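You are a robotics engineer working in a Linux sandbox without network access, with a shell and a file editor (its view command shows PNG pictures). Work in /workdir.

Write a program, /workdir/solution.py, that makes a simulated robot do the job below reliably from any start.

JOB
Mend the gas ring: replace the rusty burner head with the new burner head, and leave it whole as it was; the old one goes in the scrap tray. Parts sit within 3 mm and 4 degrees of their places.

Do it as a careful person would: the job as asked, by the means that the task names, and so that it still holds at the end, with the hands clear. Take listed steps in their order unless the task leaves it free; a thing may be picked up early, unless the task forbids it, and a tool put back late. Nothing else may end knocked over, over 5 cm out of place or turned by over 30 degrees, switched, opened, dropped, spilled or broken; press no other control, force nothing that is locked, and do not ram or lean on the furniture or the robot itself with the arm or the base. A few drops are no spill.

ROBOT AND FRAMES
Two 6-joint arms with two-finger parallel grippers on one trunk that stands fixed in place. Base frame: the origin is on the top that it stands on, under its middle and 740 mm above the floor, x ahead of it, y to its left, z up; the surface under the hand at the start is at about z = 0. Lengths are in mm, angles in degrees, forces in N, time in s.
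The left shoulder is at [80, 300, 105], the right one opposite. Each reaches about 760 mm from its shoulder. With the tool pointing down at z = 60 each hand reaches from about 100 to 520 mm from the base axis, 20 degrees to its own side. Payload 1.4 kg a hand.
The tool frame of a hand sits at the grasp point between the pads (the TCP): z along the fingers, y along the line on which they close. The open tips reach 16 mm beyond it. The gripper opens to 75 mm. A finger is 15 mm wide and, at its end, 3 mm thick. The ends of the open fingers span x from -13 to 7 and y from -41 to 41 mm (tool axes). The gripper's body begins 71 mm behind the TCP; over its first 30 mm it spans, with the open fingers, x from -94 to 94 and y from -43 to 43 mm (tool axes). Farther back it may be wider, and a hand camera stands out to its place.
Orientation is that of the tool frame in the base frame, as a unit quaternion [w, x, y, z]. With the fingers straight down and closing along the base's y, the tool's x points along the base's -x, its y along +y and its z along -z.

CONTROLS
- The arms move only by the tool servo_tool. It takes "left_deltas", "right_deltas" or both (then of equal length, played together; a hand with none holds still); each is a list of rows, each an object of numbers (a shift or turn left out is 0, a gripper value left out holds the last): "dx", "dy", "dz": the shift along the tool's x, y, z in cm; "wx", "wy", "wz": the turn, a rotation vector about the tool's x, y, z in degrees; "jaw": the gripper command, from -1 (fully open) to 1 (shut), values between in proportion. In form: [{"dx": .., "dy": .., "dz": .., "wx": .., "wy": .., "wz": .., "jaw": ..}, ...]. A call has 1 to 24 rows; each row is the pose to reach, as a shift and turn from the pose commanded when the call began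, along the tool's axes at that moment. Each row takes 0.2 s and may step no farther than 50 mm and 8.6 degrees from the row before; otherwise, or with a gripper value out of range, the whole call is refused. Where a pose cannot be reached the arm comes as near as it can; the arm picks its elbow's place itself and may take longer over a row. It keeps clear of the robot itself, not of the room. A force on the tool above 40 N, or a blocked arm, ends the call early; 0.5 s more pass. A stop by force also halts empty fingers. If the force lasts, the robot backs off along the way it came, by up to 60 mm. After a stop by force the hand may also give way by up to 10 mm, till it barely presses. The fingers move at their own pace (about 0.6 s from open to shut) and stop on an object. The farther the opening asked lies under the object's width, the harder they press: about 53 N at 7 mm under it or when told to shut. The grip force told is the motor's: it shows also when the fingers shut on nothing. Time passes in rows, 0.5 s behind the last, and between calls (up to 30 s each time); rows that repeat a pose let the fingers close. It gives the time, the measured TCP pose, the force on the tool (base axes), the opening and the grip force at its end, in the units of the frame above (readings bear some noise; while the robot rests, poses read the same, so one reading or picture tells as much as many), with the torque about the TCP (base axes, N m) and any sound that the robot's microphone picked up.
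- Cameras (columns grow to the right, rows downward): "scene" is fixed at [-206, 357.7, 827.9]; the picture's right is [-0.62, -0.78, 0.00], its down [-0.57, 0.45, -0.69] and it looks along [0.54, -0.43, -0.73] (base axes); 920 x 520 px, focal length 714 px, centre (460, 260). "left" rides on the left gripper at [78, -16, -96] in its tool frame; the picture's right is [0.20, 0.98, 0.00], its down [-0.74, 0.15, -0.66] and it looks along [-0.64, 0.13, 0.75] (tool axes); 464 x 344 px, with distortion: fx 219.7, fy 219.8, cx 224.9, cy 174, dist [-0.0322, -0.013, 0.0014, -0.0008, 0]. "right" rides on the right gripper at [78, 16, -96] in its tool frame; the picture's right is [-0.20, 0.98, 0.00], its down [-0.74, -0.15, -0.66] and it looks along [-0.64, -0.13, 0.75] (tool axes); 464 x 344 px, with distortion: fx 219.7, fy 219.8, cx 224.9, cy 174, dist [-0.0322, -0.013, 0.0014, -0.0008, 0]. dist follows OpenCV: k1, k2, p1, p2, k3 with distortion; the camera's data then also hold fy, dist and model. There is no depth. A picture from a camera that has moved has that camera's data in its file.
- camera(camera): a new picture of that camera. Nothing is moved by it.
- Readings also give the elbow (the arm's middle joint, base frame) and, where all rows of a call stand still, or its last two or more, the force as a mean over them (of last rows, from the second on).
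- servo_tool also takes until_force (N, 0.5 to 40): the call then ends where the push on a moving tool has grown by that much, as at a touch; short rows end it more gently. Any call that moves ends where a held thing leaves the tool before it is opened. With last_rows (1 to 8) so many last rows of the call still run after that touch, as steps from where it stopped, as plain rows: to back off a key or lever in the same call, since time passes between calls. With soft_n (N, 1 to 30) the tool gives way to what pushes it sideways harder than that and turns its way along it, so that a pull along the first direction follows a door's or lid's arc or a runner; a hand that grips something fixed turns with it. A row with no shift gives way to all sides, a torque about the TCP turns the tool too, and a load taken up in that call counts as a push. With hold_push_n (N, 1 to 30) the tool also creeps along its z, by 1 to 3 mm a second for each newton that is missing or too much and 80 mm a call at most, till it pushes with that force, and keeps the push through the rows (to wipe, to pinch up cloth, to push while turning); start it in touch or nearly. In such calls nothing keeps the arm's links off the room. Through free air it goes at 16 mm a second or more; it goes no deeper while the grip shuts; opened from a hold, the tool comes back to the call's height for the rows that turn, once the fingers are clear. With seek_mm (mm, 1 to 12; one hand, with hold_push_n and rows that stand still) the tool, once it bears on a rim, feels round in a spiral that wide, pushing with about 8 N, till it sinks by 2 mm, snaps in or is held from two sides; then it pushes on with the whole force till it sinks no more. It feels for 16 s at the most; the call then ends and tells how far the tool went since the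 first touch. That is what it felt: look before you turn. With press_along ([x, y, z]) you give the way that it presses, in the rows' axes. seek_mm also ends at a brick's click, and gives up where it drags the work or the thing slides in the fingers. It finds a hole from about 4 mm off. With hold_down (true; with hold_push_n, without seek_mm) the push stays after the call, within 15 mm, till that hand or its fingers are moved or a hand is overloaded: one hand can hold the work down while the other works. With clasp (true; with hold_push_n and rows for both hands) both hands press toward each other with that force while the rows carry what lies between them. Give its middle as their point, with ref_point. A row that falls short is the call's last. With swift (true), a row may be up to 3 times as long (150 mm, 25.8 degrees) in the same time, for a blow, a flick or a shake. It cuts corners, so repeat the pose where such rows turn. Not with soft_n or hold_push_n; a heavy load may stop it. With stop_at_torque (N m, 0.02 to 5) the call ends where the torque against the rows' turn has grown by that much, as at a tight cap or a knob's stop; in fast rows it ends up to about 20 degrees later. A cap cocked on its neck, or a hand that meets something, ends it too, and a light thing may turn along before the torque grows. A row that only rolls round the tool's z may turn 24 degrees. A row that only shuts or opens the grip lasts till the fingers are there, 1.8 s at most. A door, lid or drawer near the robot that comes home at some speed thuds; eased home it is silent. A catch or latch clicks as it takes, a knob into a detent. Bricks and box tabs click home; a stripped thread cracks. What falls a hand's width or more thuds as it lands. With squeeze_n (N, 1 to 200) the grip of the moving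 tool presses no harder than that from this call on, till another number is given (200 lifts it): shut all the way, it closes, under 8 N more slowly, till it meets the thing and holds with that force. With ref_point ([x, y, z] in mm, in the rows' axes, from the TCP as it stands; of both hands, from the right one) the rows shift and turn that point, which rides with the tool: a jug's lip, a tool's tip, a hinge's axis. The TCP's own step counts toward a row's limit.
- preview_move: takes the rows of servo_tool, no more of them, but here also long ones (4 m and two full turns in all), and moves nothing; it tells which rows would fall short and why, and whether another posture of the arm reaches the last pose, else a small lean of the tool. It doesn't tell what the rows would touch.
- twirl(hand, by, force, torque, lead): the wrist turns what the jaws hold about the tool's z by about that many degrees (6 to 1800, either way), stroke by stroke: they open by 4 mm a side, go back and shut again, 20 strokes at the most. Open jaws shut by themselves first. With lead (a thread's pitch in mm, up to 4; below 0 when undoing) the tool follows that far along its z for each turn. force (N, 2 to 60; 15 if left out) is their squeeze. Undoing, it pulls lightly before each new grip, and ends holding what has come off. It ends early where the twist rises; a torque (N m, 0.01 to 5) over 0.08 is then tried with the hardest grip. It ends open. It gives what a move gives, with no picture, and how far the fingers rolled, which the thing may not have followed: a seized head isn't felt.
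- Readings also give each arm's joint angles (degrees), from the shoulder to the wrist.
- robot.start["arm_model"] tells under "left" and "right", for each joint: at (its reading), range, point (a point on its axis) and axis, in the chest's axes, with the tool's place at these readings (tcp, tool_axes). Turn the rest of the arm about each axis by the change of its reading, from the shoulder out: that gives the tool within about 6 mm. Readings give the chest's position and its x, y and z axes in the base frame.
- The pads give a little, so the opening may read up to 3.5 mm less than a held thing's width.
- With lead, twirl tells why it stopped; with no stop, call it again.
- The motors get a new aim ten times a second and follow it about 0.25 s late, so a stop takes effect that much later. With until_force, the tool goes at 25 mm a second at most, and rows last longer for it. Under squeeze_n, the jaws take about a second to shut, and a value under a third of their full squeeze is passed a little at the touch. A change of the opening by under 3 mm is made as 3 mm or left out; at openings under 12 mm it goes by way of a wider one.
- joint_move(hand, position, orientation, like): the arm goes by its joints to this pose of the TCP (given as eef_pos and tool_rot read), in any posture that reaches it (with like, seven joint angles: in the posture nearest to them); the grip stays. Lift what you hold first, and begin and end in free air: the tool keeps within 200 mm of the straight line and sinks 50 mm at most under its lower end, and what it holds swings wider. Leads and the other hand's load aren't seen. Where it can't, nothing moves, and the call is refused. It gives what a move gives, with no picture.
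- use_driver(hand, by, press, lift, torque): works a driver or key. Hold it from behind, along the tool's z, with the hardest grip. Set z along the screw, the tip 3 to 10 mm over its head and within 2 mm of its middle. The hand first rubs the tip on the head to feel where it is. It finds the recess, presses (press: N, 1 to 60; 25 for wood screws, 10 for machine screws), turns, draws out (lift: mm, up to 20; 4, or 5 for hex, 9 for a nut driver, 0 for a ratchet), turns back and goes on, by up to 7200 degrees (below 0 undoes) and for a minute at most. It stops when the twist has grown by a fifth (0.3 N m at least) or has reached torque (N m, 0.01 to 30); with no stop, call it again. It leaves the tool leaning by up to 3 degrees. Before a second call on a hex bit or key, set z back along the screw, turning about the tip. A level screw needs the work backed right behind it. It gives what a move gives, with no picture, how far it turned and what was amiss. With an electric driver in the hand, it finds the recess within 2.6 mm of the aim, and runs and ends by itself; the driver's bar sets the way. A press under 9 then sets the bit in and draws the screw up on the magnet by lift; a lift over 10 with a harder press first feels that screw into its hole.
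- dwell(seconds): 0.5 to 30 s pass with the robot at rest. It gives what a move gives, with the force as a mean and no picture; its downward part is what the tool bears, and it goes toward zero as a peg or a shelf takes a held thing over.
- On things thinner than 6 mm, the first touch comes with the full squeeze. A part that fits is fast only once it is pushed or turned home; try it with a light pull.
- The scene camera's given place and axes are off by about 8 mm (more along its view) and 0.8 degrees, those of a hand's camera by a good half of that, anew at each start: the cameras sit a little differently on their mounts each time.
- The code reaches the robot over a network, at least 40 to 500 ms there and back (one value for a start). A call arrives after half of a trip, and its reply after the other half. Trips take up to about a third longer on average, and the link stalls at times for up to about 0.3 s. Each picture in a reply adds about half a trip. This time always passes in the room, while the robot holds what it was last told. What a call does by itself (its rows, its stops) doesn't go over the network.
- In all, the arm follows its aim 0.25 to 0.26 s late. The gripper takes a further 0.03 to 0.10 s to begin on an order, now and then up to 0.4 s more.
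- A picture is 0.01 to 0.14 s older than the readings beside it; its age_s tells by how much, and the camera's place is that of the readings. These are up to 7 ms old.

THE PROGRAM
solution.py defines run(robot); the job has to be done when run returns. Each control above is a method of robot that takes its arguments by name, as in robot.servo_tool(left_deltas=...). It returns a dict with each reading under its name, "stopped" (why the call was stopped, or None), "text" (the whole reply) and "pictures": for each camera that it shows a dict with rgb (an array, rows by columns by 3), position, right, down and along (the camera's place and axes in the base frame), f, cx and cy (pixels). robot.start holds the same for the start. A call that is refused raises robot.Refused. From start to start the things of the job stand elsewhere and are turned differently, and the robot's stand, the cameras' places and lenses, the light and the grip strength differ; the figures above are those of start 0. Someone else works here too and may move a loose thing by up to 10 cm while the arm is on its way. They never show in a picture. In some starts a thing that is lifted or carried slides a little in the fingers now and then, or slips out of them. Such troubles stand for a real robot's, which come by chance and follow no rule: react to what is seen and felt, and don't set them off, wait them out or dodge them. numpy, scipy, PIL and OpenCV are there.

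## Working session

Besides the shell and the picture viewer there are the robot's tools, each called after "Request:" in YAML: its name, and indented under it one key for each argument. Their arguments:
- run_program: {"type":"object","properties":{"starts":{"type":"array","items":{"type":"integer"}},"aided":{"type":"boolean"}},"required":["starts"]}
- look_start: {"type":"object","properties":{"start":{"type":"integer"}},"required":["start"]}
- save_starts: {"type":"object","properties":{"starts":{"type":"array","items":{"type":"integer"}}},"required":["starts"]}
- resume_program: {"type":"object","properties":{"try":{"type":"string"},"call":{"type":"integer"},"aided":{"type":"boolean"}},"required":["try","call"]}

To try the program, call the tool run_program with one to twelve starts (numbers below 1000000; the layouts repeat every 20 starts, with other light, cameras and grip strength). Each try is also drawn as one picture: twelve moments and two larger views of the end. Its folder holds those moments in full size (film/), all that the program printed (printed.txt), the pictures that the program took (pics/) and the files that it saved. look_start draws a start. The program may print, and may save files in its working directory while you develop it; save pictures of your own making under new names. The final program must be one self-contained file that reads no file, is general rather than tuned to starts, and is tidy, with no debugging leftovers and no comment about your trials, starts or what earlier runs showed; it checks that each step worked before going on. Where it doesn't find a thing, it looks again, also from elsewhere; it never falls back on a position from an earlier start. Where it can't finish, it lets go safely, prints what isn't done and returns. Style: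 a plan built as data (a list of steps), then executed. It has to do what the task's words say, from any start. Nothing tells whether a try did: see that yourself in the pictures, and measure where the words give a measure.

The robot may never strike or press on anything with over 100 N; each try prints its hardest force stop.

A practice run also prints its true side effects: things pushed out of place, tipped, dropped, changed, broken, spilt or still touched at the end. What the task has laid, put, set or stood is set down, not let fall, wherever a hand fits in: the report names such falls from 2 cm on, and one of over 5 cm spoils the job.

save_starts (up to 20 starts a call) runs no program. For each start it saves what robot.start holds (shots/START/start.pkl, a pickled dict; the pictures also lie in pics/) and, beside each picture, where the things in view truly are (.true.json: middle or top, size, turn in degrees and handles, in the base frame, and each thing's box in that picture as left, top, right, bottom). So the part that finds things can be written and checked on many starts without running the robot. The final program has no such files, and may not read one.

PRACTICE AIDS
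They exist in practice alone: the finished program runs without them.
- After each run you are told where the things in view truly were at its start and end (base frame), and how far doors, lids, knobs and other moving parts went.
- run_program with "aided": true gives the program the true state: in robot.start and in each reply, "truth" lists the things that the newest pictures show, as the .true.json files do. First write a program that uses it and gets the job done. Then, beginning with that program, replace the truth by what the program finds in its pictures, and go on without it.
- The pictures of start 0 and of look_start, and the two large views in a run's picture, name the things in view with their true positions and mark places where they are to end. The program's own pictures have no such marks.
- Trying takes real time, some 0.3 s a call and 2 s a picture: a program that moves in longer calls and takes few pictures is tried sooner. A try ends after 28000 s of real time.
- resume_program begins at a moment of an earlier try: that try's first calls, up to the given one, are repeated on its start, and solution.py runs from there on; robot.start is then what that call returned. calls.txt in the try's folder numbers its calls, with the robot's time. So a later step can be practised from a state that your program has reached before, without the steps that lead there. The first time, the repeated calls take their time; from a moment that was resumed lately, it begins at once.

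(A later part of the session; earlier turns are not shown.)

```bash
cd /workdir; cat src/d_fit.py
```

```text
# ---------------------------------------------------------------- fitting shapes to pictures

FOUND = 0.45    # score of a fit from which a thing counts as seen where it is expected
SURE = 0.6      # from which it does anywhere
CLEAR = 0.67    # and from which no better fit is sought


class Picture:
    """A camera's picture with its lens model and its colour channels."""

    def __init__(self, data):
        self.rgb = np.asarray(data["rgb"], np.float32)
        self.size = np.array(self.rgb.shape[1::-1])
        self.focal = np.array([data["f"], data.get("fy", data["f"])])
        self.centre = np.array([data["cx"], data["cy"]]) - 0.5
        self.lens = np.array(data.get("dist", np.zeros(5)), float)
        axes = np.column_stack([data["right"], data["down"], data["along"]])
        self.told = frame(data["position"], Rotation.from_matrix(axes).as_matrix())
        self.channels = self.rgb @ CHANNELS.T
        self.channels[..., 1:] = cv2.GaussianBlur(self.channels[..., 1:], (0, 0), 0.6)
        self.channels[..., BLUENESS] = self.channels[..., BLUENESS].clip(0)
        self._slopes = {}

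    def project(self, points):
        depth = np.maximum(points[..., 2], 1.0)
        x, y = points[..., 0] / depth, points[..., 1] / depth
        k1, k2, p1, p2, k3 = self.lens
        r2 = np.minimum(x * x + y * y, 2.5)
        gain = 1 + r2 * (k1 + r2 * (k2 + r2 * k3))
        bent = [x * gain + 2 * p1 * x * y + p2 * (r2 + 2 * x * x), y * gain + 2 * p2 * x * y + p1 * (r2 + 2 * y * y)]
        return np.stack(bent, -1) * self.focal + self.centre

    def rays(self, pixels):
        pixels = np.asarray(pixels, float)
        rays = np.concatenate([(pixels - self.centre) / self.focal, np.ones_like(pixels[..., :1])], -1)
        for _ in range(5):
            rays[..., :2] += (pixels - self.project(rays)) / self.focal
        return unit(rays)

    def contains(self, pixels, margin=0):
        return np.all((pixels >= margin) & (pixels <= self.size - 1 - margin), -1)

    def sample(self, image, pixels):
        pixels = pixels.astype(np.float32)
        return cv2.remap(image, pixels[..., 0], pixels[..., 1], cv2.INTER_LINEAR, borderMode=cv2.BORDER_REPLICATE)

    def coloured(self, colour):
        """Which pixels have a colour, given as ranges of relative brightness, red over green and blue over green."""
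        red, green, blue = np.moveaxis(cv2.GaussianBlur(self.rgb, (0, 0), 1) + 4, 2, 0)
        brightness = (red + green + blue) / 3
        measures = brightness / np.percentile(brightness, 75).clip(90, 165), red / green, blue / green
        return np.all([(low < measure) & (measure < high) for measure, (low, high) in zip(measures, colour)], 0)

    def cover(self, solids):
        """For each pixel, how far off it meets the solids: as in Shape.meets."""
        columns, rows = (np.arange(1, size, 3) for size in self.size)
        rays = self.rays(np.stack(np.meshgrid(columns, rows), -1).reshape(-1, 2))
        first = cast(solids, 0 * rays, rays).reshape(2, len(rows), len(columns))
        return first[:, np.minimum(np.arange(self.size[1]) // 3, len(rows) - 1)[:, None],
                     np.minimum(np.arange(self.size[0]) // 3, len(columns) - 1)]

    def slopes(self, blur):
        """Gradients of the channels at about that scale, as shares of the brightness."""
        blur = 1.3 * 1.5 ** max(0, round(np.log(blur / 1.3) / np.log(1.5)))
        if blur not in self._slopes:
            soft = cv2.GaussianBlur(self.channels, (0, 0), blur)
            self._slopes[blur] = blur * np.stack(np.gradient(soft, axis=(1, 0)), -1) / (soft[..., :1, None] + 25)
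        return self._slopes[blur]


def cast(solids, starts, rays):
    """Shape.meets for several (shape, pose) pairs."""
    first = np.full((2, len(starts)), np.inf)
    for shape, pose in solids:
        first = np.minimum(first, shape.meets(apply(inverse(pose), starts), rays @ pose[:3, :3]))
    return first


def hidden_by(solids, points):
    """Which points lie behind any of the (shape, pose) pairs; all in the camera's frame."""
    return cast(solids, points, unit(-points)).min(0) < np.linalg.norm(points, axis=1)


def visible_edges(picture, shape, pose, others=()):
    """The edge samples that show; poses are in the camera's frame."""
    edges, eye = shape.edges, inverse(pose)[:3, 3]
    facing = np.sum(edges["faces"] * unit(eye - edges["point"])[:, None], 2)
    seen = apply(pose, edges["point"])
    shown = np.where(edges["outline"], facing.prod(1) < 0, facing.min(1) > 0.2)
    edges = edges[shown & (seen[:, 2] > 20) & picture.contains(picture.project(seen), 3)]
    starts, solids = apply(pose, edges["point"] + 0.6 * unit(edges["faces"].sum(1))), [(shape, pose), *others]
    hidden = hidden_by(solids, starts)
    # A step of colour does not show before the thing itself. Before another dark one, only a lit top does, either way.
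    own, other = (cast(behind, starts, unit(starts)).argmin(0) == 1 for behind in (solids[:1], others))
    other &= (edges["channel"] == BRIGHTNESS) & (edges["sign"] > 0)
    hidden |= own & (edges["sign"] != 0) | other & (edges["faces"][..., 2].max(1) < 0.5)
    edges["sign"][other] = 0
    return edges[~hidden]


def edge_pixels(picture, edges, pose):
    """Where edge samples lie in the picture, and their outward normals there."""
    pixels, ahead, outside = (picture.project(apply(pose, edges["point"] + 0.2 * way))
                              for way in (0, edges["tangent"], edges["faces"].sum(1)))
    normals = unit(ahead - pixels)[:, ::-1] * [1, -1]
    return pixels, normals * np.where(np.sum(normals * (outside - pixels), 1) < 0, -1, 1)[:, None]


def find_steps(picture, edges, pixels, normals, window):
    """Offset (px, along the normal) of the best colour step near each sample, and how clear it is (0 to 1)."""
    offsets = np.arange(-window - 1.5, window + 1.6, 0.5)
    lines = pixels[:, None] + offsets[:, None] * normals[:, None]
    across = (normals[:, ::-1] * [1, -1])[:, None]
    profiles = sum(picture.sample(picture.channels, lines + side * across) for side in (-1, 0, 1)) / 3
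    rows, sign = np.arange(len(edges)), edges["sign"][:, None]
    values = profiles[rows, :, edges["channel"]]
    slope = (values[:, 4:] + values[:, 3:-1] - values[:, 1:-3] - values[:, :-4]) / 2
    slope = np.where(sign == 0, np.abs(slope), slope * sign)
    contrast = (slope / (profiles[:, 2:-2, 0] + 25))[:, 1:-1]
    before, here, after = slope[:, :-2], slope[:, 1:-1], slope[:, 2:]
    offsets = offsets[3:-3]
    merit = np.sqrt(contrast.clip(0, 0.5)) * np.exp(-0.5 * (offsets / (0.8 * window)) ** 2)
    merit *= (here >= before) & (here > after)
    best = merit.argmax(1)
    a, b, c = before[rows, best], here[rows, best], after[rows, best]
    fine = 0.25 * (c - a) / np.maximum(2 * b - a - c, 1e-3)
    clear = np.clip((contrast[rows, best] - 0.035) / 0.09, 0, 1) * (merit[rows, best] > 0)
    return offsets[best] + fine.clip(-0.3, 0.3), clear


@dataclass
class Fit:
    pose: np.ndarray     # of the thing, in the camera's frame
    score: float         # share of the expected edge that is there
    count: int           # number of edge samples in view
    weight: np.ndarray   # information matrix of the pose, in the thing's axes

    def merit(self, par=0.3):
        """Edge samples that are there, beyond a share that counts as chance."""
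        return (self.score - par) * self.count

    def holds(self, camera, score=FOUND):
        """Whether it has that score, on enough edges to pin the thing down on the table's plane."""
        level = (camera @ self.pose)[:2, :3]
        return self.score > score and self.count >= 40 and np.linalg.eigvalsh(level @ self.weight[:3, :3] @ level.T)[0] > 2


def refine(picture, shape, pose, spread, others=(), windows=(5, 4, 3, 2, 2, 1.5), prior=None):
    """Fit a shape's pose; spread is how far (mm, degrees, in its axes) it may lie from the prior."""
    prior = pose if prior is None else prior
    stiffness = np.diag(1 / np.asarray(spread, float) ** 2)
    probes = [nudge(0.01 * axis) for axis in np.eye(6)]
    for number, window in enumerate(windows):
        if number % 3 == 0:
            edges = visible_edges(picture, shape, pose, others)
            if len(edges) < 12:
                return Fit(pose, 0.0, len(edges), np.zeros((6, 6)))
        pixels, normals = edge_pixels(picture, edges, pose)
        offsets, clear = find_steps(picture, edges, pixels, normals, window)
        slopes = np.column_stack([
            np.sum((picture.project(apply(pose @ probe, edges["point"])) - pixels) * normals, 1) / 0.01
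            for probe in probes])
        astray, step = nudge_of(inverse(prior) @ pose), np.zeros(6)
        for scale in (0.6, 0.4, 0.3, 0.3):
            weights = clear / (1 + ((offsets - slopes @ step) / (scale * window)) ** 2) ** 2
            weight = slopes.T @ (slopes * weights[:, None])
            step = np.linalg.solve(weight + stiffness, slopes.T @ (weights * offsets) - stiffness @ astray)
        pose = pose @ nudge(step)
    agree = clear * np.exp(-0.5 * ((offsets - slopes @ step) / 0.7) ** 2)
    return Fit(pose, float(agree.mean()), len(edges), weight)


def scan(picture, shape, pose, reach, step, others):
    """Shift a shape by up to reach, in its own plane unless that is seen edge on; returns the best two (merit, pose)."""
    edges = visible_edges(picture, shape, pose, others)
    if len(edges) < 20:
        return []
    share, edges = len(edges) ** 0.3, edges[::len(edges) // 130 + 1]
    pixel = np.linalg.norm(apply(pose, edges["point"].mean(0))) / picture.focal[0]
    step = max(step, 1.2 * pixel)
    span = np.arange(-(reach // step), reach // step + 1) * step
    shifts, sight = grid(span, span), unit(inverse(pose)[:3, 3])
    if abs(sight[2]) < 0.35:
        across = unit(np.cross(UP, sight))
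        shifts = shifts @ [across, np.cross(sight, across), sight]
    pixels = np.round(picture.project(apply(pose, edges["point"][:, None] + shifts))).astype(int)
    column, row = np.moveaxis(pixels.clip(0, picture.size - 1), 2, 0)
    slopes = picture.slopes(0.6 * step / pixel)[row, column, edges["channel"][:, None]]
    slope, sign = np.sum(slopes * edge_pixels(picture, edges, pose)[1][:, None], -1), edges["sign"][:, None]
    slope = np.where(sign == 0, 0.5 * np.abs(slope), slope * sign)
    merit = (slope.clip(-0.03, 0.07) * picture.contains(pixels)).mean(0) * share
    best = merit.argmax()
    second = np.where(np.abs(shifts - shifts[best]).max(1) > 3 * step, merit, -1).argmax()
    return [(merit[i], pose @ frame(shifts[i])) for i in (best, second)]


def hunt(picture, shape, poses, reach, spread, others=(), keep=3):
    """Best fit of a shape that lies within reach (mm) of one of these poses."""
    step = np.clip(np.abs(shape.edges["point"][:, :2]).max() / 14, 1, 4.5)
    found = sorted((hit for pose in poses for hit in scan(picture, shape, pose, reach, step, others)),
                   key=lambda hit: -hit[0])
    fits = [refine(picture, shape, pose, spread, others) for _, pose in found[:keep]]
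    if not fits:
        return Fit(np.eye(4), 0.0, 0, np.zeros((6, 6)))
    return refine(picture, shape, max(fits, key=Fit.merit).pose, spread, others, (3, 2, 1.5, 1.5))


def polish(picture, shape, fit, spread, others):
    """Work a fit out of a partial match by starting afresh from poses round it."""
    steps = np.diag([0, 0, 8, 5, 5, 5])[2:]
    for _ in range(3):
        fresh = hunt(picture, shape, [fit.pose @ nudge(step) for step in (*steps, *-steps)], 10, spread, others, 10)
        if fresh.merit() < fit.merit() + 3:
            break
        fit = fresh
    return fit


def seek(picture, camera, shape, period, places, reach, spread, others=(), yaws=None):
    """Best fit of a shape that stands within reach of one of these places, however it is turned."""
    eye = inverse(camera)
    yaws = np.arange(0, min(period, 90) or 1, 22.5) if yaws is None else yaws
    fit = hunt(picture, shape, [eye @ upright(place, yaw) for place in places for yaw in yaws], reach, spread, others, 8)
    if period and fit.count:
        turned = [fit.pose @ upright(0, yaw) for yaw in np.arange(0, period, 6)]
        fit = hunt(picture, shape, turned, 10, spread, others)
    return fit


def fill(picture, shape, pose, others, coloured):
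    """The share of coloured pixels in what shows of a shape."""
    area = picture.cover([(shape, pose)]).min(0) < picture.cover(others).min(0)
    return coloured[area].sum() / max(area.sum(), 100)


def patches(picture, weights, points, radius, count):
    """Indices of the points (camera's frame) round which the pixels weigh most, no two of them close together."""
    total, pixels = cv2.integral(weights.astype(np.float32)), picture.project(points)
    half = 0.85 * radius * picture.focal / np.linalg.norm(points, axis=1, keepdims=True)
    (left, top), (right, bottom) = (np.round(pixels + side * half).astype(int).clip(0, picture.size).T for side in (-1, 1))
    share = (total[bottom, right] - total[top, right] - total[bottom, left] + total[top, left]) / half.prod(1) / 4
    chosen = []
    while len(chosen) < count and share.max(initial=0) > 0.04:
        chosen.append(share.argmax())
        share[np.linalg.norm((points - points[chosen[-1]]), axis=1) < 0.5 * radius + 12] = 0
    return chosen
```

```bash
cd /workdir; cat src/e_arm.py src/f_bench.py
```

```text
# ---------------------------------------------------------------- the arms

class Failure(Exception):
    """A step did not work."""


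def hand_down(yaw, lean=0.0, roll=0.0):
    """Fingers down, facing that way and leaning forward by lean."""
    return Rotation.from_euler("ZYX", [yaw, -lean, roll], degrees=True).as_matrix() @ np.diag([-1.0, 1.0, -1.0])


def hand_angles(pose):
    """The yaw, lean and roll of a hand's pose."""
    return Rotation.from_matrix(pose[:3, :3] @ np.diag([-1.0, 1.0, -1.0])).as_euler("ZYX", degrees=True) * [1, -1, 1]


class Arm:
    """One arm. Its poses are true ones: the readings, corrected by what its camera has seen."""

    def __init__(self, robot, side, readings):
        self.robot, self.side, self.readings = robot, side, readings
        model = robot.start["arm_model"][side]
        chest = np.array(robot.start["chest position"])
        self.used = np.linalg.norm(model["axis"], axis=1) > 0.5
        self.zero, self.limits = np.array(model["at"])[self.used], np.array(model["range"])[self.used]
        self.limits[1, 0] = max(self.limits[1, 0], -33)    # farther back, the elbow may meet the camera's mast
        self.pivots = np.array(model["point"])[self.used] + chest
        self.axes = unit(np.array(model["axis"])[self.used])
        self.tool = frame(model["tcp"] + chest, Rotation.from_matrix(np.transpose(model["tool_axes"])).as_matrix())
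        self.base = self.pivots[0] * [1, 1, 0]
        wrist = self.pivots[5] + self.axes[5] * (self.axes[5] @ (self.pivots[4] - self.pivots[5]))
        self.links = np.linalg.norm(np.diff([*self.pivots[1:4], wrist], axis=0), axis=1)
        self.wrist = apply(inverse(self.tool), wrist)    # where the last two axes meet, in the tool's frame
        self.zero_angles, self.senses = self._angles(self.tool), np.sign(self.axes[range(6), [2, 1, 1, 1, 0, 2]])
        # Six joint offsets, then a nudge of the tool; and their covariance.
        self.error = np.zeros(12)
        self.doubt = np.diag(np.square([1.5, 1.0, 1.0, 2.0, 2.0, 2.0, 2.5, 2.5, 2.5, 1.0, 1.0, 1.0]))
        self.lens = Picture(robot.start["pictures"][side])
        self.mount = inverse(self.told_pose()) @ self.lens.told
        self.load, self.held = None, None    # the part in the fingers, and its pose in the tool's frame

    # -- readings

    def read(self, name):
        return self.readings[f"{self.side}_{name}"]

    def joints(self):
        return np.array(self.read("joint angles"))[self.used]

    def told_pose(self):
        return frame(self.read("eef_pos"), Rotation.from_quat(np.roll(self.read("tool_rot"), -1)).as_matrix())

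    def pose(self, error=None):
        error = self.error if error is None else error
        return self._bent(self.told_pose(), self.joints(), error[:6]) @ nudge(error[6:])

    def bearing(self, point):
        return heading(np.asarray(point)[:2] - self.base[:2])

    def askew(self, pose):
        """How far a hand's pose faces aside from the way that the arm stretches."""
        return wrap(heading(pose[:3, 1]) - 90 - self.bearing(pose[:3, 3]))

    def has_load(self):
        return self.load and abs(self.read("finger_gap") - self.load.width) < min(6, self.load.width / 2)

    # -- kinematics

    def _chain(self, joints):
        """The tool's pose at these joint angles, and its rates (mm and degrees per degree)."""
        link, pivots, axes = np.eye(4), [], []
        for pivot, axis, spin in zip(self.pivots, self.axes, turn(self.axes * (joints - self.zero)[:, None])):
            pivots.append(apply(link, pivot))
            axes.append(link[:3, :3] @ axis)
            link = link @ frame(pivot - spin @ pivot, spin)
        pose = link @ self.tool
        return pose, np.hstack([np.radians(np.cross(axes, pose[:3, 3] - pivots)), axes]).T

    def _bent(self, pose, joints, offsets):
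        change = self._chain(joints)[1] @ offsets
        return frame(pose[:3, 3] + change[:3], turn(change[3:]) @ pose[:3, :3])

    def _angles(self, pose):
        """The angles between the arm's links at a pose; None if it is out of reach."""
        (upper, fore, last), (x, y, z), wrist = self.links, pose[:3, :3].T, apply(pose, self.wrist)
        bearing = self.bearing(wrist)
        ahead, aside = toward(bearing), toward(bearing + 90)
        pitch, swing, roll = np.arctan2(-z @ ahead, -z[2]), np.arcsin(z @ aside), np.arctan2(-x @ aside, y @ aside)
        # In the arm's plane, as complex numbers: up is real, ahead is imaginary.
        span = complex(wrist[2] - self.pivots[1, 2], apart(wrist, self.base) - apart(self.pivots[1], self.base))
        span += last * np.exp(1j * pitch)
        cosine = (abs(span) ** 2 - upper ** 2 - fore ** 2) / (2 * upper * fore)
        if abs(cosine) > 1:
            return None
        elbow = np.arccos(cosine)
        shoulder = np.angle(span / (upper + fore * np.exp(1j * elbow)))
        return np.array([bearing, *np.degrees([shoulder, elbow, pitch - shoulder - elbow, swing, roll])])

    def _solve(self, goal):
        """Joint angles that give a pose, limits aside; None if it is out of reach."""
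        angles = self._angles(goal)
        return None if angles is None else self.zero + self.senses * wrap(angles - self.zero_angles)

    def _to_told(self, goal):
        goal = goal @ inverse(nudge(self.error[6:]))
        joints = self._solve(goal)
        return self._bent(goal, self.joints() if joints is None else joints, -self.error[:6])

    def strain(self, goal):
        """How ill a pose suits the arm: near a joint's limit, or stretched out and hard to steer; inf if out of reach."""
        joints = self._solve(goal @ inverse(nudge(self.error[6:])))
        if joints is None:
            return np.inf
        slack = ((joints - self.error[:6] - self.limits.T) * [[1], [-1]]).min()
        return max(0, 12 - slack) / 6 + max(0, 60 - joints[2]) / 6 if slack > 3 and joints[2] > 28 else np.inf

    def within_reach(self, goal):
        """A pose, leant forward or back as far as is needed to reach it with ease."""
        aside = toward(self.bearing(goal[:3, 3]) - 90)
        for lean in (0, 2, 4, 7, *range(10, 36, 5), *range(-5, -41, -5)):
            leant = frame(goal[:3, 3], turn(aside * lean) @ goal[:3, :3])
            if self.strain(leant) < 4:
                return leant
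        return goal

    # -- motion

    def _servo(self, rows):
        try:
            reply = self.robot.servo_tool(**{f"{self.side}_deltas": rows})
        except self.robot.Refused as refusal:
            raise Failure(f"a move of the {self.side} arm was refused: {refusal}") from refusal
        self.readings.update(reply)
        return reply["stopped"]

    def move(self, *goals, pace=26.0):
        """Go through poses in straight lines, pace mm a row."""
        path = [self.told_pose()]
        for goal in map(self._to_told, goals):
            start = path[-1]
            whole = nudge_of(inverse(start) @ goal)
            count = int(max(np.linalg.norm(whole[:3]) / pace, np.linalg.norm(whole[3:]) / 6)) + 1
            path += [start @ nudge(whole * (i + 1) / count) for i in range(count)]
        origin, path = path[0], path[1:]
        while path:
            steps = [nudge_of(inverse(origin) @ pose) / [10, 10, 10, 1, 1, 1] for pose in path[:24]]
            stopped = self._servo([dict(zip(("dx", "dy", "dz", "wx", "wy", "wz"), map(float, s))) for s in steps])
            if stopped:
                raise Failure(f"the {self.side} arm was stopped: {stopped}")
            origin, path = path[:24][-1], path[24:]

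    def settle(self, goal, within=0.6, tries=4):
        """Creep onto a pose against the joints' friction; returns the distance left."""
        for attempt in range(tries + 1):
            miss = nudge_of(inverse(self.pose()) @ goal)
            left = max(np.linalg.norm(miss[:3]), np.linalg.norm(miss[3:]))
            if left <= within or attempt == tries:
                return left
            self.move(goal, pace=8)

    def jaws(self, gap):
        """Ask for an opening; returns the one reached."""
        self._servo([{"jaw": float(np.clip(1 - gap / 37.6, -1, 1))}] * 2)
        reached = self.read("finger_gap")
        return self.jaws(reached - 3) if reached < gap - 4 else reached    # never spread them inside something

    # -- sight

    def snap(self):
        return Picture(self.robot.camera(camera=self.side)["pictures"][self.side])

    def camera(self):
        return self.pose() @ self.mount

    def hand_in_view(self):
        return make_hand(self.read("finger_gap")), inverse(self.mount)

    def calibrate(self, picture):
        """Find how the camera sits on the hand from the fingers in its picture."""
        fingers = make_fingers(self.read("finger_gap"))
        fit = hunt(picture, fingers, [inverse(self.mount)], 14, [4, 4, 4, 0.3, 0.3, 0.3])
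        if fit.score > 0.7:
            self.mount = inverse(fit.pose)
        return fit.score > 0.7

    def learn(self, fit, rest, spread):
        """Correct the arm by the fit of a thing that lies within spread (base axes) of a pose; returns its pose."""
        self.doubt[6:, 6:] += np.diag(np.square([0.6, 0.6, 0.6, 0.2, 0.2, 0.2]))
        start = np.r_[self.error, np.zeros(6)]

        def placed(state):
            return frame(rest[:3, 3] + state[12:15], turn(state[15:]) @ rest[:3, :3])

        def miss(state):
            return nudge_of(inverse(self.pose(state[:12]) @ self.mount @ fit.pose) @ placed(state))

        floor = np.diag(np.square([0.1, 0.1, 0.2, 0.1, 0.1, 0.1]))
        trust = np.linalg.inv(9 * np.linalg.inv(fit.weight + 1e-4 * np.eye(6)) + floor)
        prior = np.linalg.inv(block_diag(self.doubt, np.diag(np.square(spread))))
        rates = np.column_stack([(miss(start + 0.01 * axis) - miss(start)) / 0.01 for axis in np.eye(18)])
        covariance = np.linalg.inv(prior + rates.T @ trust @ rates)
        state = start
        for _ in range(2):
            state = state - covariance @ (rates.T @ trust @ miss(state) + prior @ (state - start))
        self.error, self.doubt = state[:12], covariance[:12, :12]
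        return placed(state)


# ---------------------------------------------------------------- what stands where

PAD = np.array([1.0, 0.0, 12.0])    # where the fingertips bear, in the tool's frame
TRAY_FLOOR = 4.0
FOOT = 80.0                         # hands and parts stay this far from the axis of an arm's foot
SIDE = 565.0                        # and this near to the robot's middle plane

# Colours as ranges of relative brightness, red over green and blue over green.
BLACK = (0, 0.52), (0.9, 1.27), (0.66, 1.15)
STEEL = (0.2, 1.02), (0.88, 1.13), (0.82, 1.18)
GOLDEN = (0.14, 1.7), (1.15, 1.6), (0.1, 0.58)
RUSTY = (0.11, 1.2), (1.55, 3), (0.25, 0.75)

# A rounded box on its thing's floor, or only a wall of that shape.
Box = namedtuple("Box", "half_x half_y rounding top x y wall yaw", defaults=(0, 0, np.inf, 0))
# The height on a part down to which the fingertips go, by how it is found.
Tips = namedtuple("Tips", "seated standing fallen upside_down")


def disc(radius, top, wall=np.inf):
    return Box(radius, radius, radius, top, wall=wall)


@dataclass(eq=False)
class Thing:
    name: str
    shape: Shape
    boxes: list                # its bulk
    period: float = 0.0        # the turn after which it looks the same; 0 if it is round
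    pose: np.ndarray = None
    doubt: float = 0.0         # how far off that pose may be
    fallen: bool = False       # neither on its seat nor upright on the table
    lost: bool = False         # somewhere round that pose, if anywhere


class Part(Thing):
    """A part of the burner, and how it is held."""

    def __init__(self, name, shape, colour, seat, entry, tips, width, opening, sites=((0, 0, 0),), leeway=11, period=0):
        self.hull = shape.corners
        self.radius, self.height = np.linalg.norm(self.hull[:, :2], axis=1).max(), self.hull[:, 2].max()
        super().__init__(name, shape, [disc(self.radius, self.height)], period)
        self.colour, self.tips = colour, tips
        self.seat = frame(UP * seat)                # its pose on the gas ring
        self.entry = entry                          # how far it sinks over what locates it there
        self.width, self.opening = width, opening   # of the fingers, shut on it and clear of it
        self.sites = sites                          # where the fingers take it: (x, y, the way they face)
        self.leeway = leeway                        # how far the hand may well lean on it
        self.turns = period and list(range(0, 360, period))
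        self.taken = None                           # the grip with which it was last taken

    def grip(self, site, lean, tips):
        """The tool's pose in the part's frame; a lean round 180 takes it from its underside."""
        cos, sin = toward(lean)[:2]
        height = tips + 4 * cos + 5 * np.copysign(sin, cos)
        return frame([*site[:2], height], hand_down(site[2], lean)) @ frame(-PAD)

    def lying(self, rotation):
        """Its pose when it lies so on a floor, with its middle over the origin."""
        return frame([*(-rotation[:2, 2] * self.height / 2), -(self.hull @ rotation[2]).min()], rotation)

    def attitudes(self):
        """The rotations near which it may have come to lie."""
        tilts = (0, 12, 24) if self.period else (0, 20, 42, 65, 90, 115, 138, 160, 180)
        for tilt in tilts:
            for azimuth in np.linspace(0, 360, max(1, round(12 * toward(tilt)[1] ** 0.5)), endpoint=False):
                for spin in np.arange(0, self.period or 1, 15):
                    yield turn(toward(azimuth) * tilt) @ turn(UP * spin)

    def middle(self, pose):
        return apply(pose, UP * self.height / 2)


@cache
def hand_points(gap):
    """Points on the underside of the hand and its wrist, in the tool's frame."""
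    points = [grid(np.linspace(-94, 10, 6), np.linspace(-62, 62, 6), -69), grid([64, 96], [-30, 0, 30], -80),
              *(grid([-40, 40], [0], z) for z in (-130, -180))]
    for side in (-1, 1):
        tip, knee, root = finger_sections(gap, side)
        points += [*np.linspace(tip, knee, 3), *np.linspace(knee, root, 6)[1:]]
    return np.vstack(points)


class Bench:
    """The things of the job, as far as they have been seen."""

    def __init__(self, bases):
        knobs = [Box(26, 138, 0, 50, x) for x in (-68, 68)]
        self.stove = Thing("gas ring", make_stove(),
                           [Box(122, 112, 6, 58), disc(100, 62), disc(80, 70, 8), disc(12, 78), *knobs], 180)
        self.tray = Thing("scrap tray", make_tray(), [Box(66, 66, 10, 32, wall=8), Box(66, 66, 10, TRAY_FLOOR)], 90)
        self.leaflet = Thing("leaflet", make_leaflet(),
                             [Box(212, 97 - 10 * i, 0, min(36 * (i + 1), 265), y=97 + 10 * i) for i in range(8)], 360)
        heads = [Part(name, make_head(look), colour, seat=62, entry=16, tips=Tips(24.8, 24.8, 24.8, 16), width=48, opening=62)
                 for name, look, colour in (("rusty burner head", RUST, RUSTY), ("new burner head", GREY, STEEL))]
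        ring = Part("flame ring", make_ring(), GOLDEN, seat=86, entry=9, tips=Tips(8.5, 6, 4, 11), width=15, opening=28,
                    sites=((0, 32.4, 0), (0, -32.4, 0)), leeway=7)
        cap = Part("burner cap", make_cap(), BLACK, seat=88, entry=7, tips=Tips(13.5, 13.5, 9, 16), width=36.5, opening=50)
        support = Part("pan support", make_support(), BLACK, seat=62, entry=8, tips=Tips(44, 44, 44, 66), width=4.6,
                       opening=26, sites=((-29, -29, 45),), period=90)
        support.boxes = [disc(91, 7, wall=12), Box(96, 4, 0, 62, yaw=45), Box(96, 4, 0, 62, yaw=-45)]
        self.stack = [heads[0], ring, cap, support]    # the parts that sit on the gas ring, from below
        self.parts = [heads[1], *self.stack]
        self.things = {thing.name: thing for thing in (self.leaflet, self.stove, self.tray, *self.parts)}
        self.mast = Thing("mast", None, [disc(50, 50), disc(42, 78), disc(30, 130)], pose=frame())
        self.fixtures = [self.mast, *(Thing("arm's foot", None, [disc(FOOT, 300)], pose=frame(base)) for base in bases),
                         Thing("sides", None, [Box(1e3, 100, 0, 1e3, y=y) for y in (-SIDE - 100, SIDE + 100)], pose=frame())]
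        self.barred = []                               # places on the table that turned out not to be bare

    # -- keeping track

    def shape_of(self, thing):
        if thing is not self.stove:
            return thing.shape
        return joined([(thing.shape, 0)] + [(part.shape, part.seat[2, 3]) for part in self.stack])

    def members(self, thing):
        return [thing, *self.stack] if thing is self.stove else [thing]

    def standing(self, skip=()):
        return [thing for thing in self.things.values() if thing.pose is not None and thing not in skip]

    def note(self, thing, pose, doubt=0.0):
        if thing.pose is not None:
            change = heading(pose[:3, 0]) - heading(thing.pose[:3, 0])
            pose = pose @ upright(0, (wrap(change, thing.period) if thing.period else 0) - change)
        for member in self.members(thing):
            member.pose, member.doubt = pose if member is thing else pose @ member.seat, doubt

    def shift_doubtful(self, shift):
        """Take the offset of the scene camera out of what only that camera has seen."""
        for thing in self.standing():
            if thing.doubt:
                self.note(thing, shifted(thing.pose, shift), 20)

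    def unseat(self, part):
        self.stack = [other for other in self.stack if other is not part]

    def lose(self, part, pose):
        """Note that a part lies somewhere round where it had this pose."""
        self.unseat(part)
        part.pose = upright([*pose[:2, 3], self.floor(pose[None, :3, 3], 0, [part])[0]], heading(pose[:3, 0]))
        part.doubt, part.lost = 40, True

    def judge(self, part, camera, seen):
        """Note a part as a camera has seen it: on its seat, standing on the table, or fallen."""
        self.unseat(part)
        pose = camera @ seen
        miss = inverse(self.target(part, self.stove)) @ pose
        askew = wrap(heading(miss[:3, 0]), part.period) if part.period else 0
        slant = max(4.5, 160 / part.radius)
        seated = np.abs([np.hypot(*miss[:2, 3]) / 4.5, miss[2, 3] / 4.5, tilt_of(miss) / slant, askew / 3]).max() < 1
        standing = tilt_of(pose) < slant + 1.5 and abs(pose[2, 3]) < 12 and self.room(pose[None, :3, 3], [part])[0] > 0
        part.fallen, part.lost = not (seated or standing), False
        if seated:
            self.stack = sorted([*self.stack, part], key=lambda part: part.seat[2, 3] + part.height)
            self.note(self.stove, self.stove.pose)
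        elif standing:
            self.note(part, upright([*pose[:2, 3], 0], heading(pose[:3, 0])))
        else:
            self.note(part, self.footing(part, camera, seen)[0])

    def is_at(self, part, place):
        """Whether a part is on the gas ring, in the tray or (None) standing on the table."""
        if place is self.tray:
            middle = apply(inverse(place.pose), part.middle(part.pose))
            return np.abs(middle[:2]).max() < 50 and middle[2] < 42
        return part in self.stack if place else not (part in self.stack or part.fallen)

    def bar(self, pose, radius):
        self.barred.append(Thing("unknown", None, [disc(radius, 0)], pose=pose))

    def target(self, part, place):
        """The pose that a part is to have on the gas ring or in the tray."""
        return place.pose @ (part.seat if place is self.stove else frame(UP * TRAY_FLOOR))

    # -- room

    @staticmethod
    def distances(things, points, hollow=False):
        """For each box of these things: the horizontal distance of the points from it, and its top."""
        flat = points[..., 0] + 1j * points[..., 1]
        spans, tops = [np.full(flat.shape, 1e3)], [0.0]
        for thing in things:
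            for box in thing.boxes:
                local = (flat - complex(*thing.pose[:2, 3])) * complex(*toward(-heading(thing.pose[:3, 0]) - box.yaw)[:2])
                x, y = abs(local.real - box.x) - box.half_x + box.rounding, abs(local.imag - box.y) - box.half_y + box.rounding
                span = np.hypot(x.clip(0), y.clip(0)) + np.maximum(x, y).clip(None, 0) - box.rounding
                spans.append((np.maximum(span, -span - box.wall) if hollow else span) - thing.doubt)
                tops.append(apply(thing.pose, thing.hull)[:, 2].max() if thing.fallen else thing.pose[2, 3] + box.top)
        return np.array(spans), np.reshape(tops, (-1, *[1] * flat.ndim))

    def clearance(self, points, skip):
        """How far a set of points, or each of several, is from the nearest thing."""
        spans, tops = self.distances(self.standing(skip) + self.fixtures, points, hollow=True)
        return np.maximum(spans, points[..., 2] - tops).min((0, -1))

    def lift(self, points, skip, margin=15.0):
        """How far points have to rise to pass over everything."""
        spans, tops = self.distances([*self.standing(skip), self.mast], points)
        spans[0] = 0
        return float(np.where(spans < margin + 5, tops + margin - points[:, 2], 0).max().clip(0))

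    def room(self, points, skip):
        """How far points on the table are from the nearest thing."""
        return self.distances(self.standing(skip) + self.fixtures + self.barred, points)[0].min(0)

    def floor(self, points, within, skip):
        """The height of the highest thing that is within a horizontal distance of the points."""
        spans, tops = self.distances(self.standing(skip), points, hollow=True)
        return np.where(spans < within, tops, 0).max(0)

    def may_rest(self, part, middles, bottoms):
        """Whether a part with its middle and its lowest point there would lie on something, and not inside it."""
        return ((bottoms < self.floor(middles, part.radius, [part]) + 13) & (bottoms > -13)
                & (middles[:, 2] > self.floor(middles, -8, [part]) - 20) & (self.distances(self.fixtures, middles)[0].min(0) > 0))

    def footing(self, thing, camera, seen):
        """The pose of a thing that a camera has seen, set on what bears it, and how far (base axes) that may be off."""
        pose = camera @ seen
        if not thing.fallen:
            return upright([*pose[:2, 3], thing.pose[2, 3]], heading(pose[:3, 0])), [100, 100, 1e-3, 1e-3, 1e-3, 100]
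        points, sight = apply(pose, thing.hull), unit(thing.middle(pose) - camera[:3, 3])
        gap = (points[:, 2] - self.floor(points, -3, [thing])).min()
        if abs(gap) > 9 or sight[2] > -0.5:
            return pose, [100] * 6
        return shifted(pose, sight * gap / -sight[2]), [100, 100, 2, 100, 100, 100]

    def resting_places(self, part):
        """Where the middle of a fallen part may be."""
        points = np.vstack([grid(np.arange(-40, 700, 10), np.arange(-600, 601, 10), floor + part.height / 2)
                            for floor in (0, 60, 90)])
        return points[self.may_rest(part, points, points[:, 2] - part.height / 2)]
```

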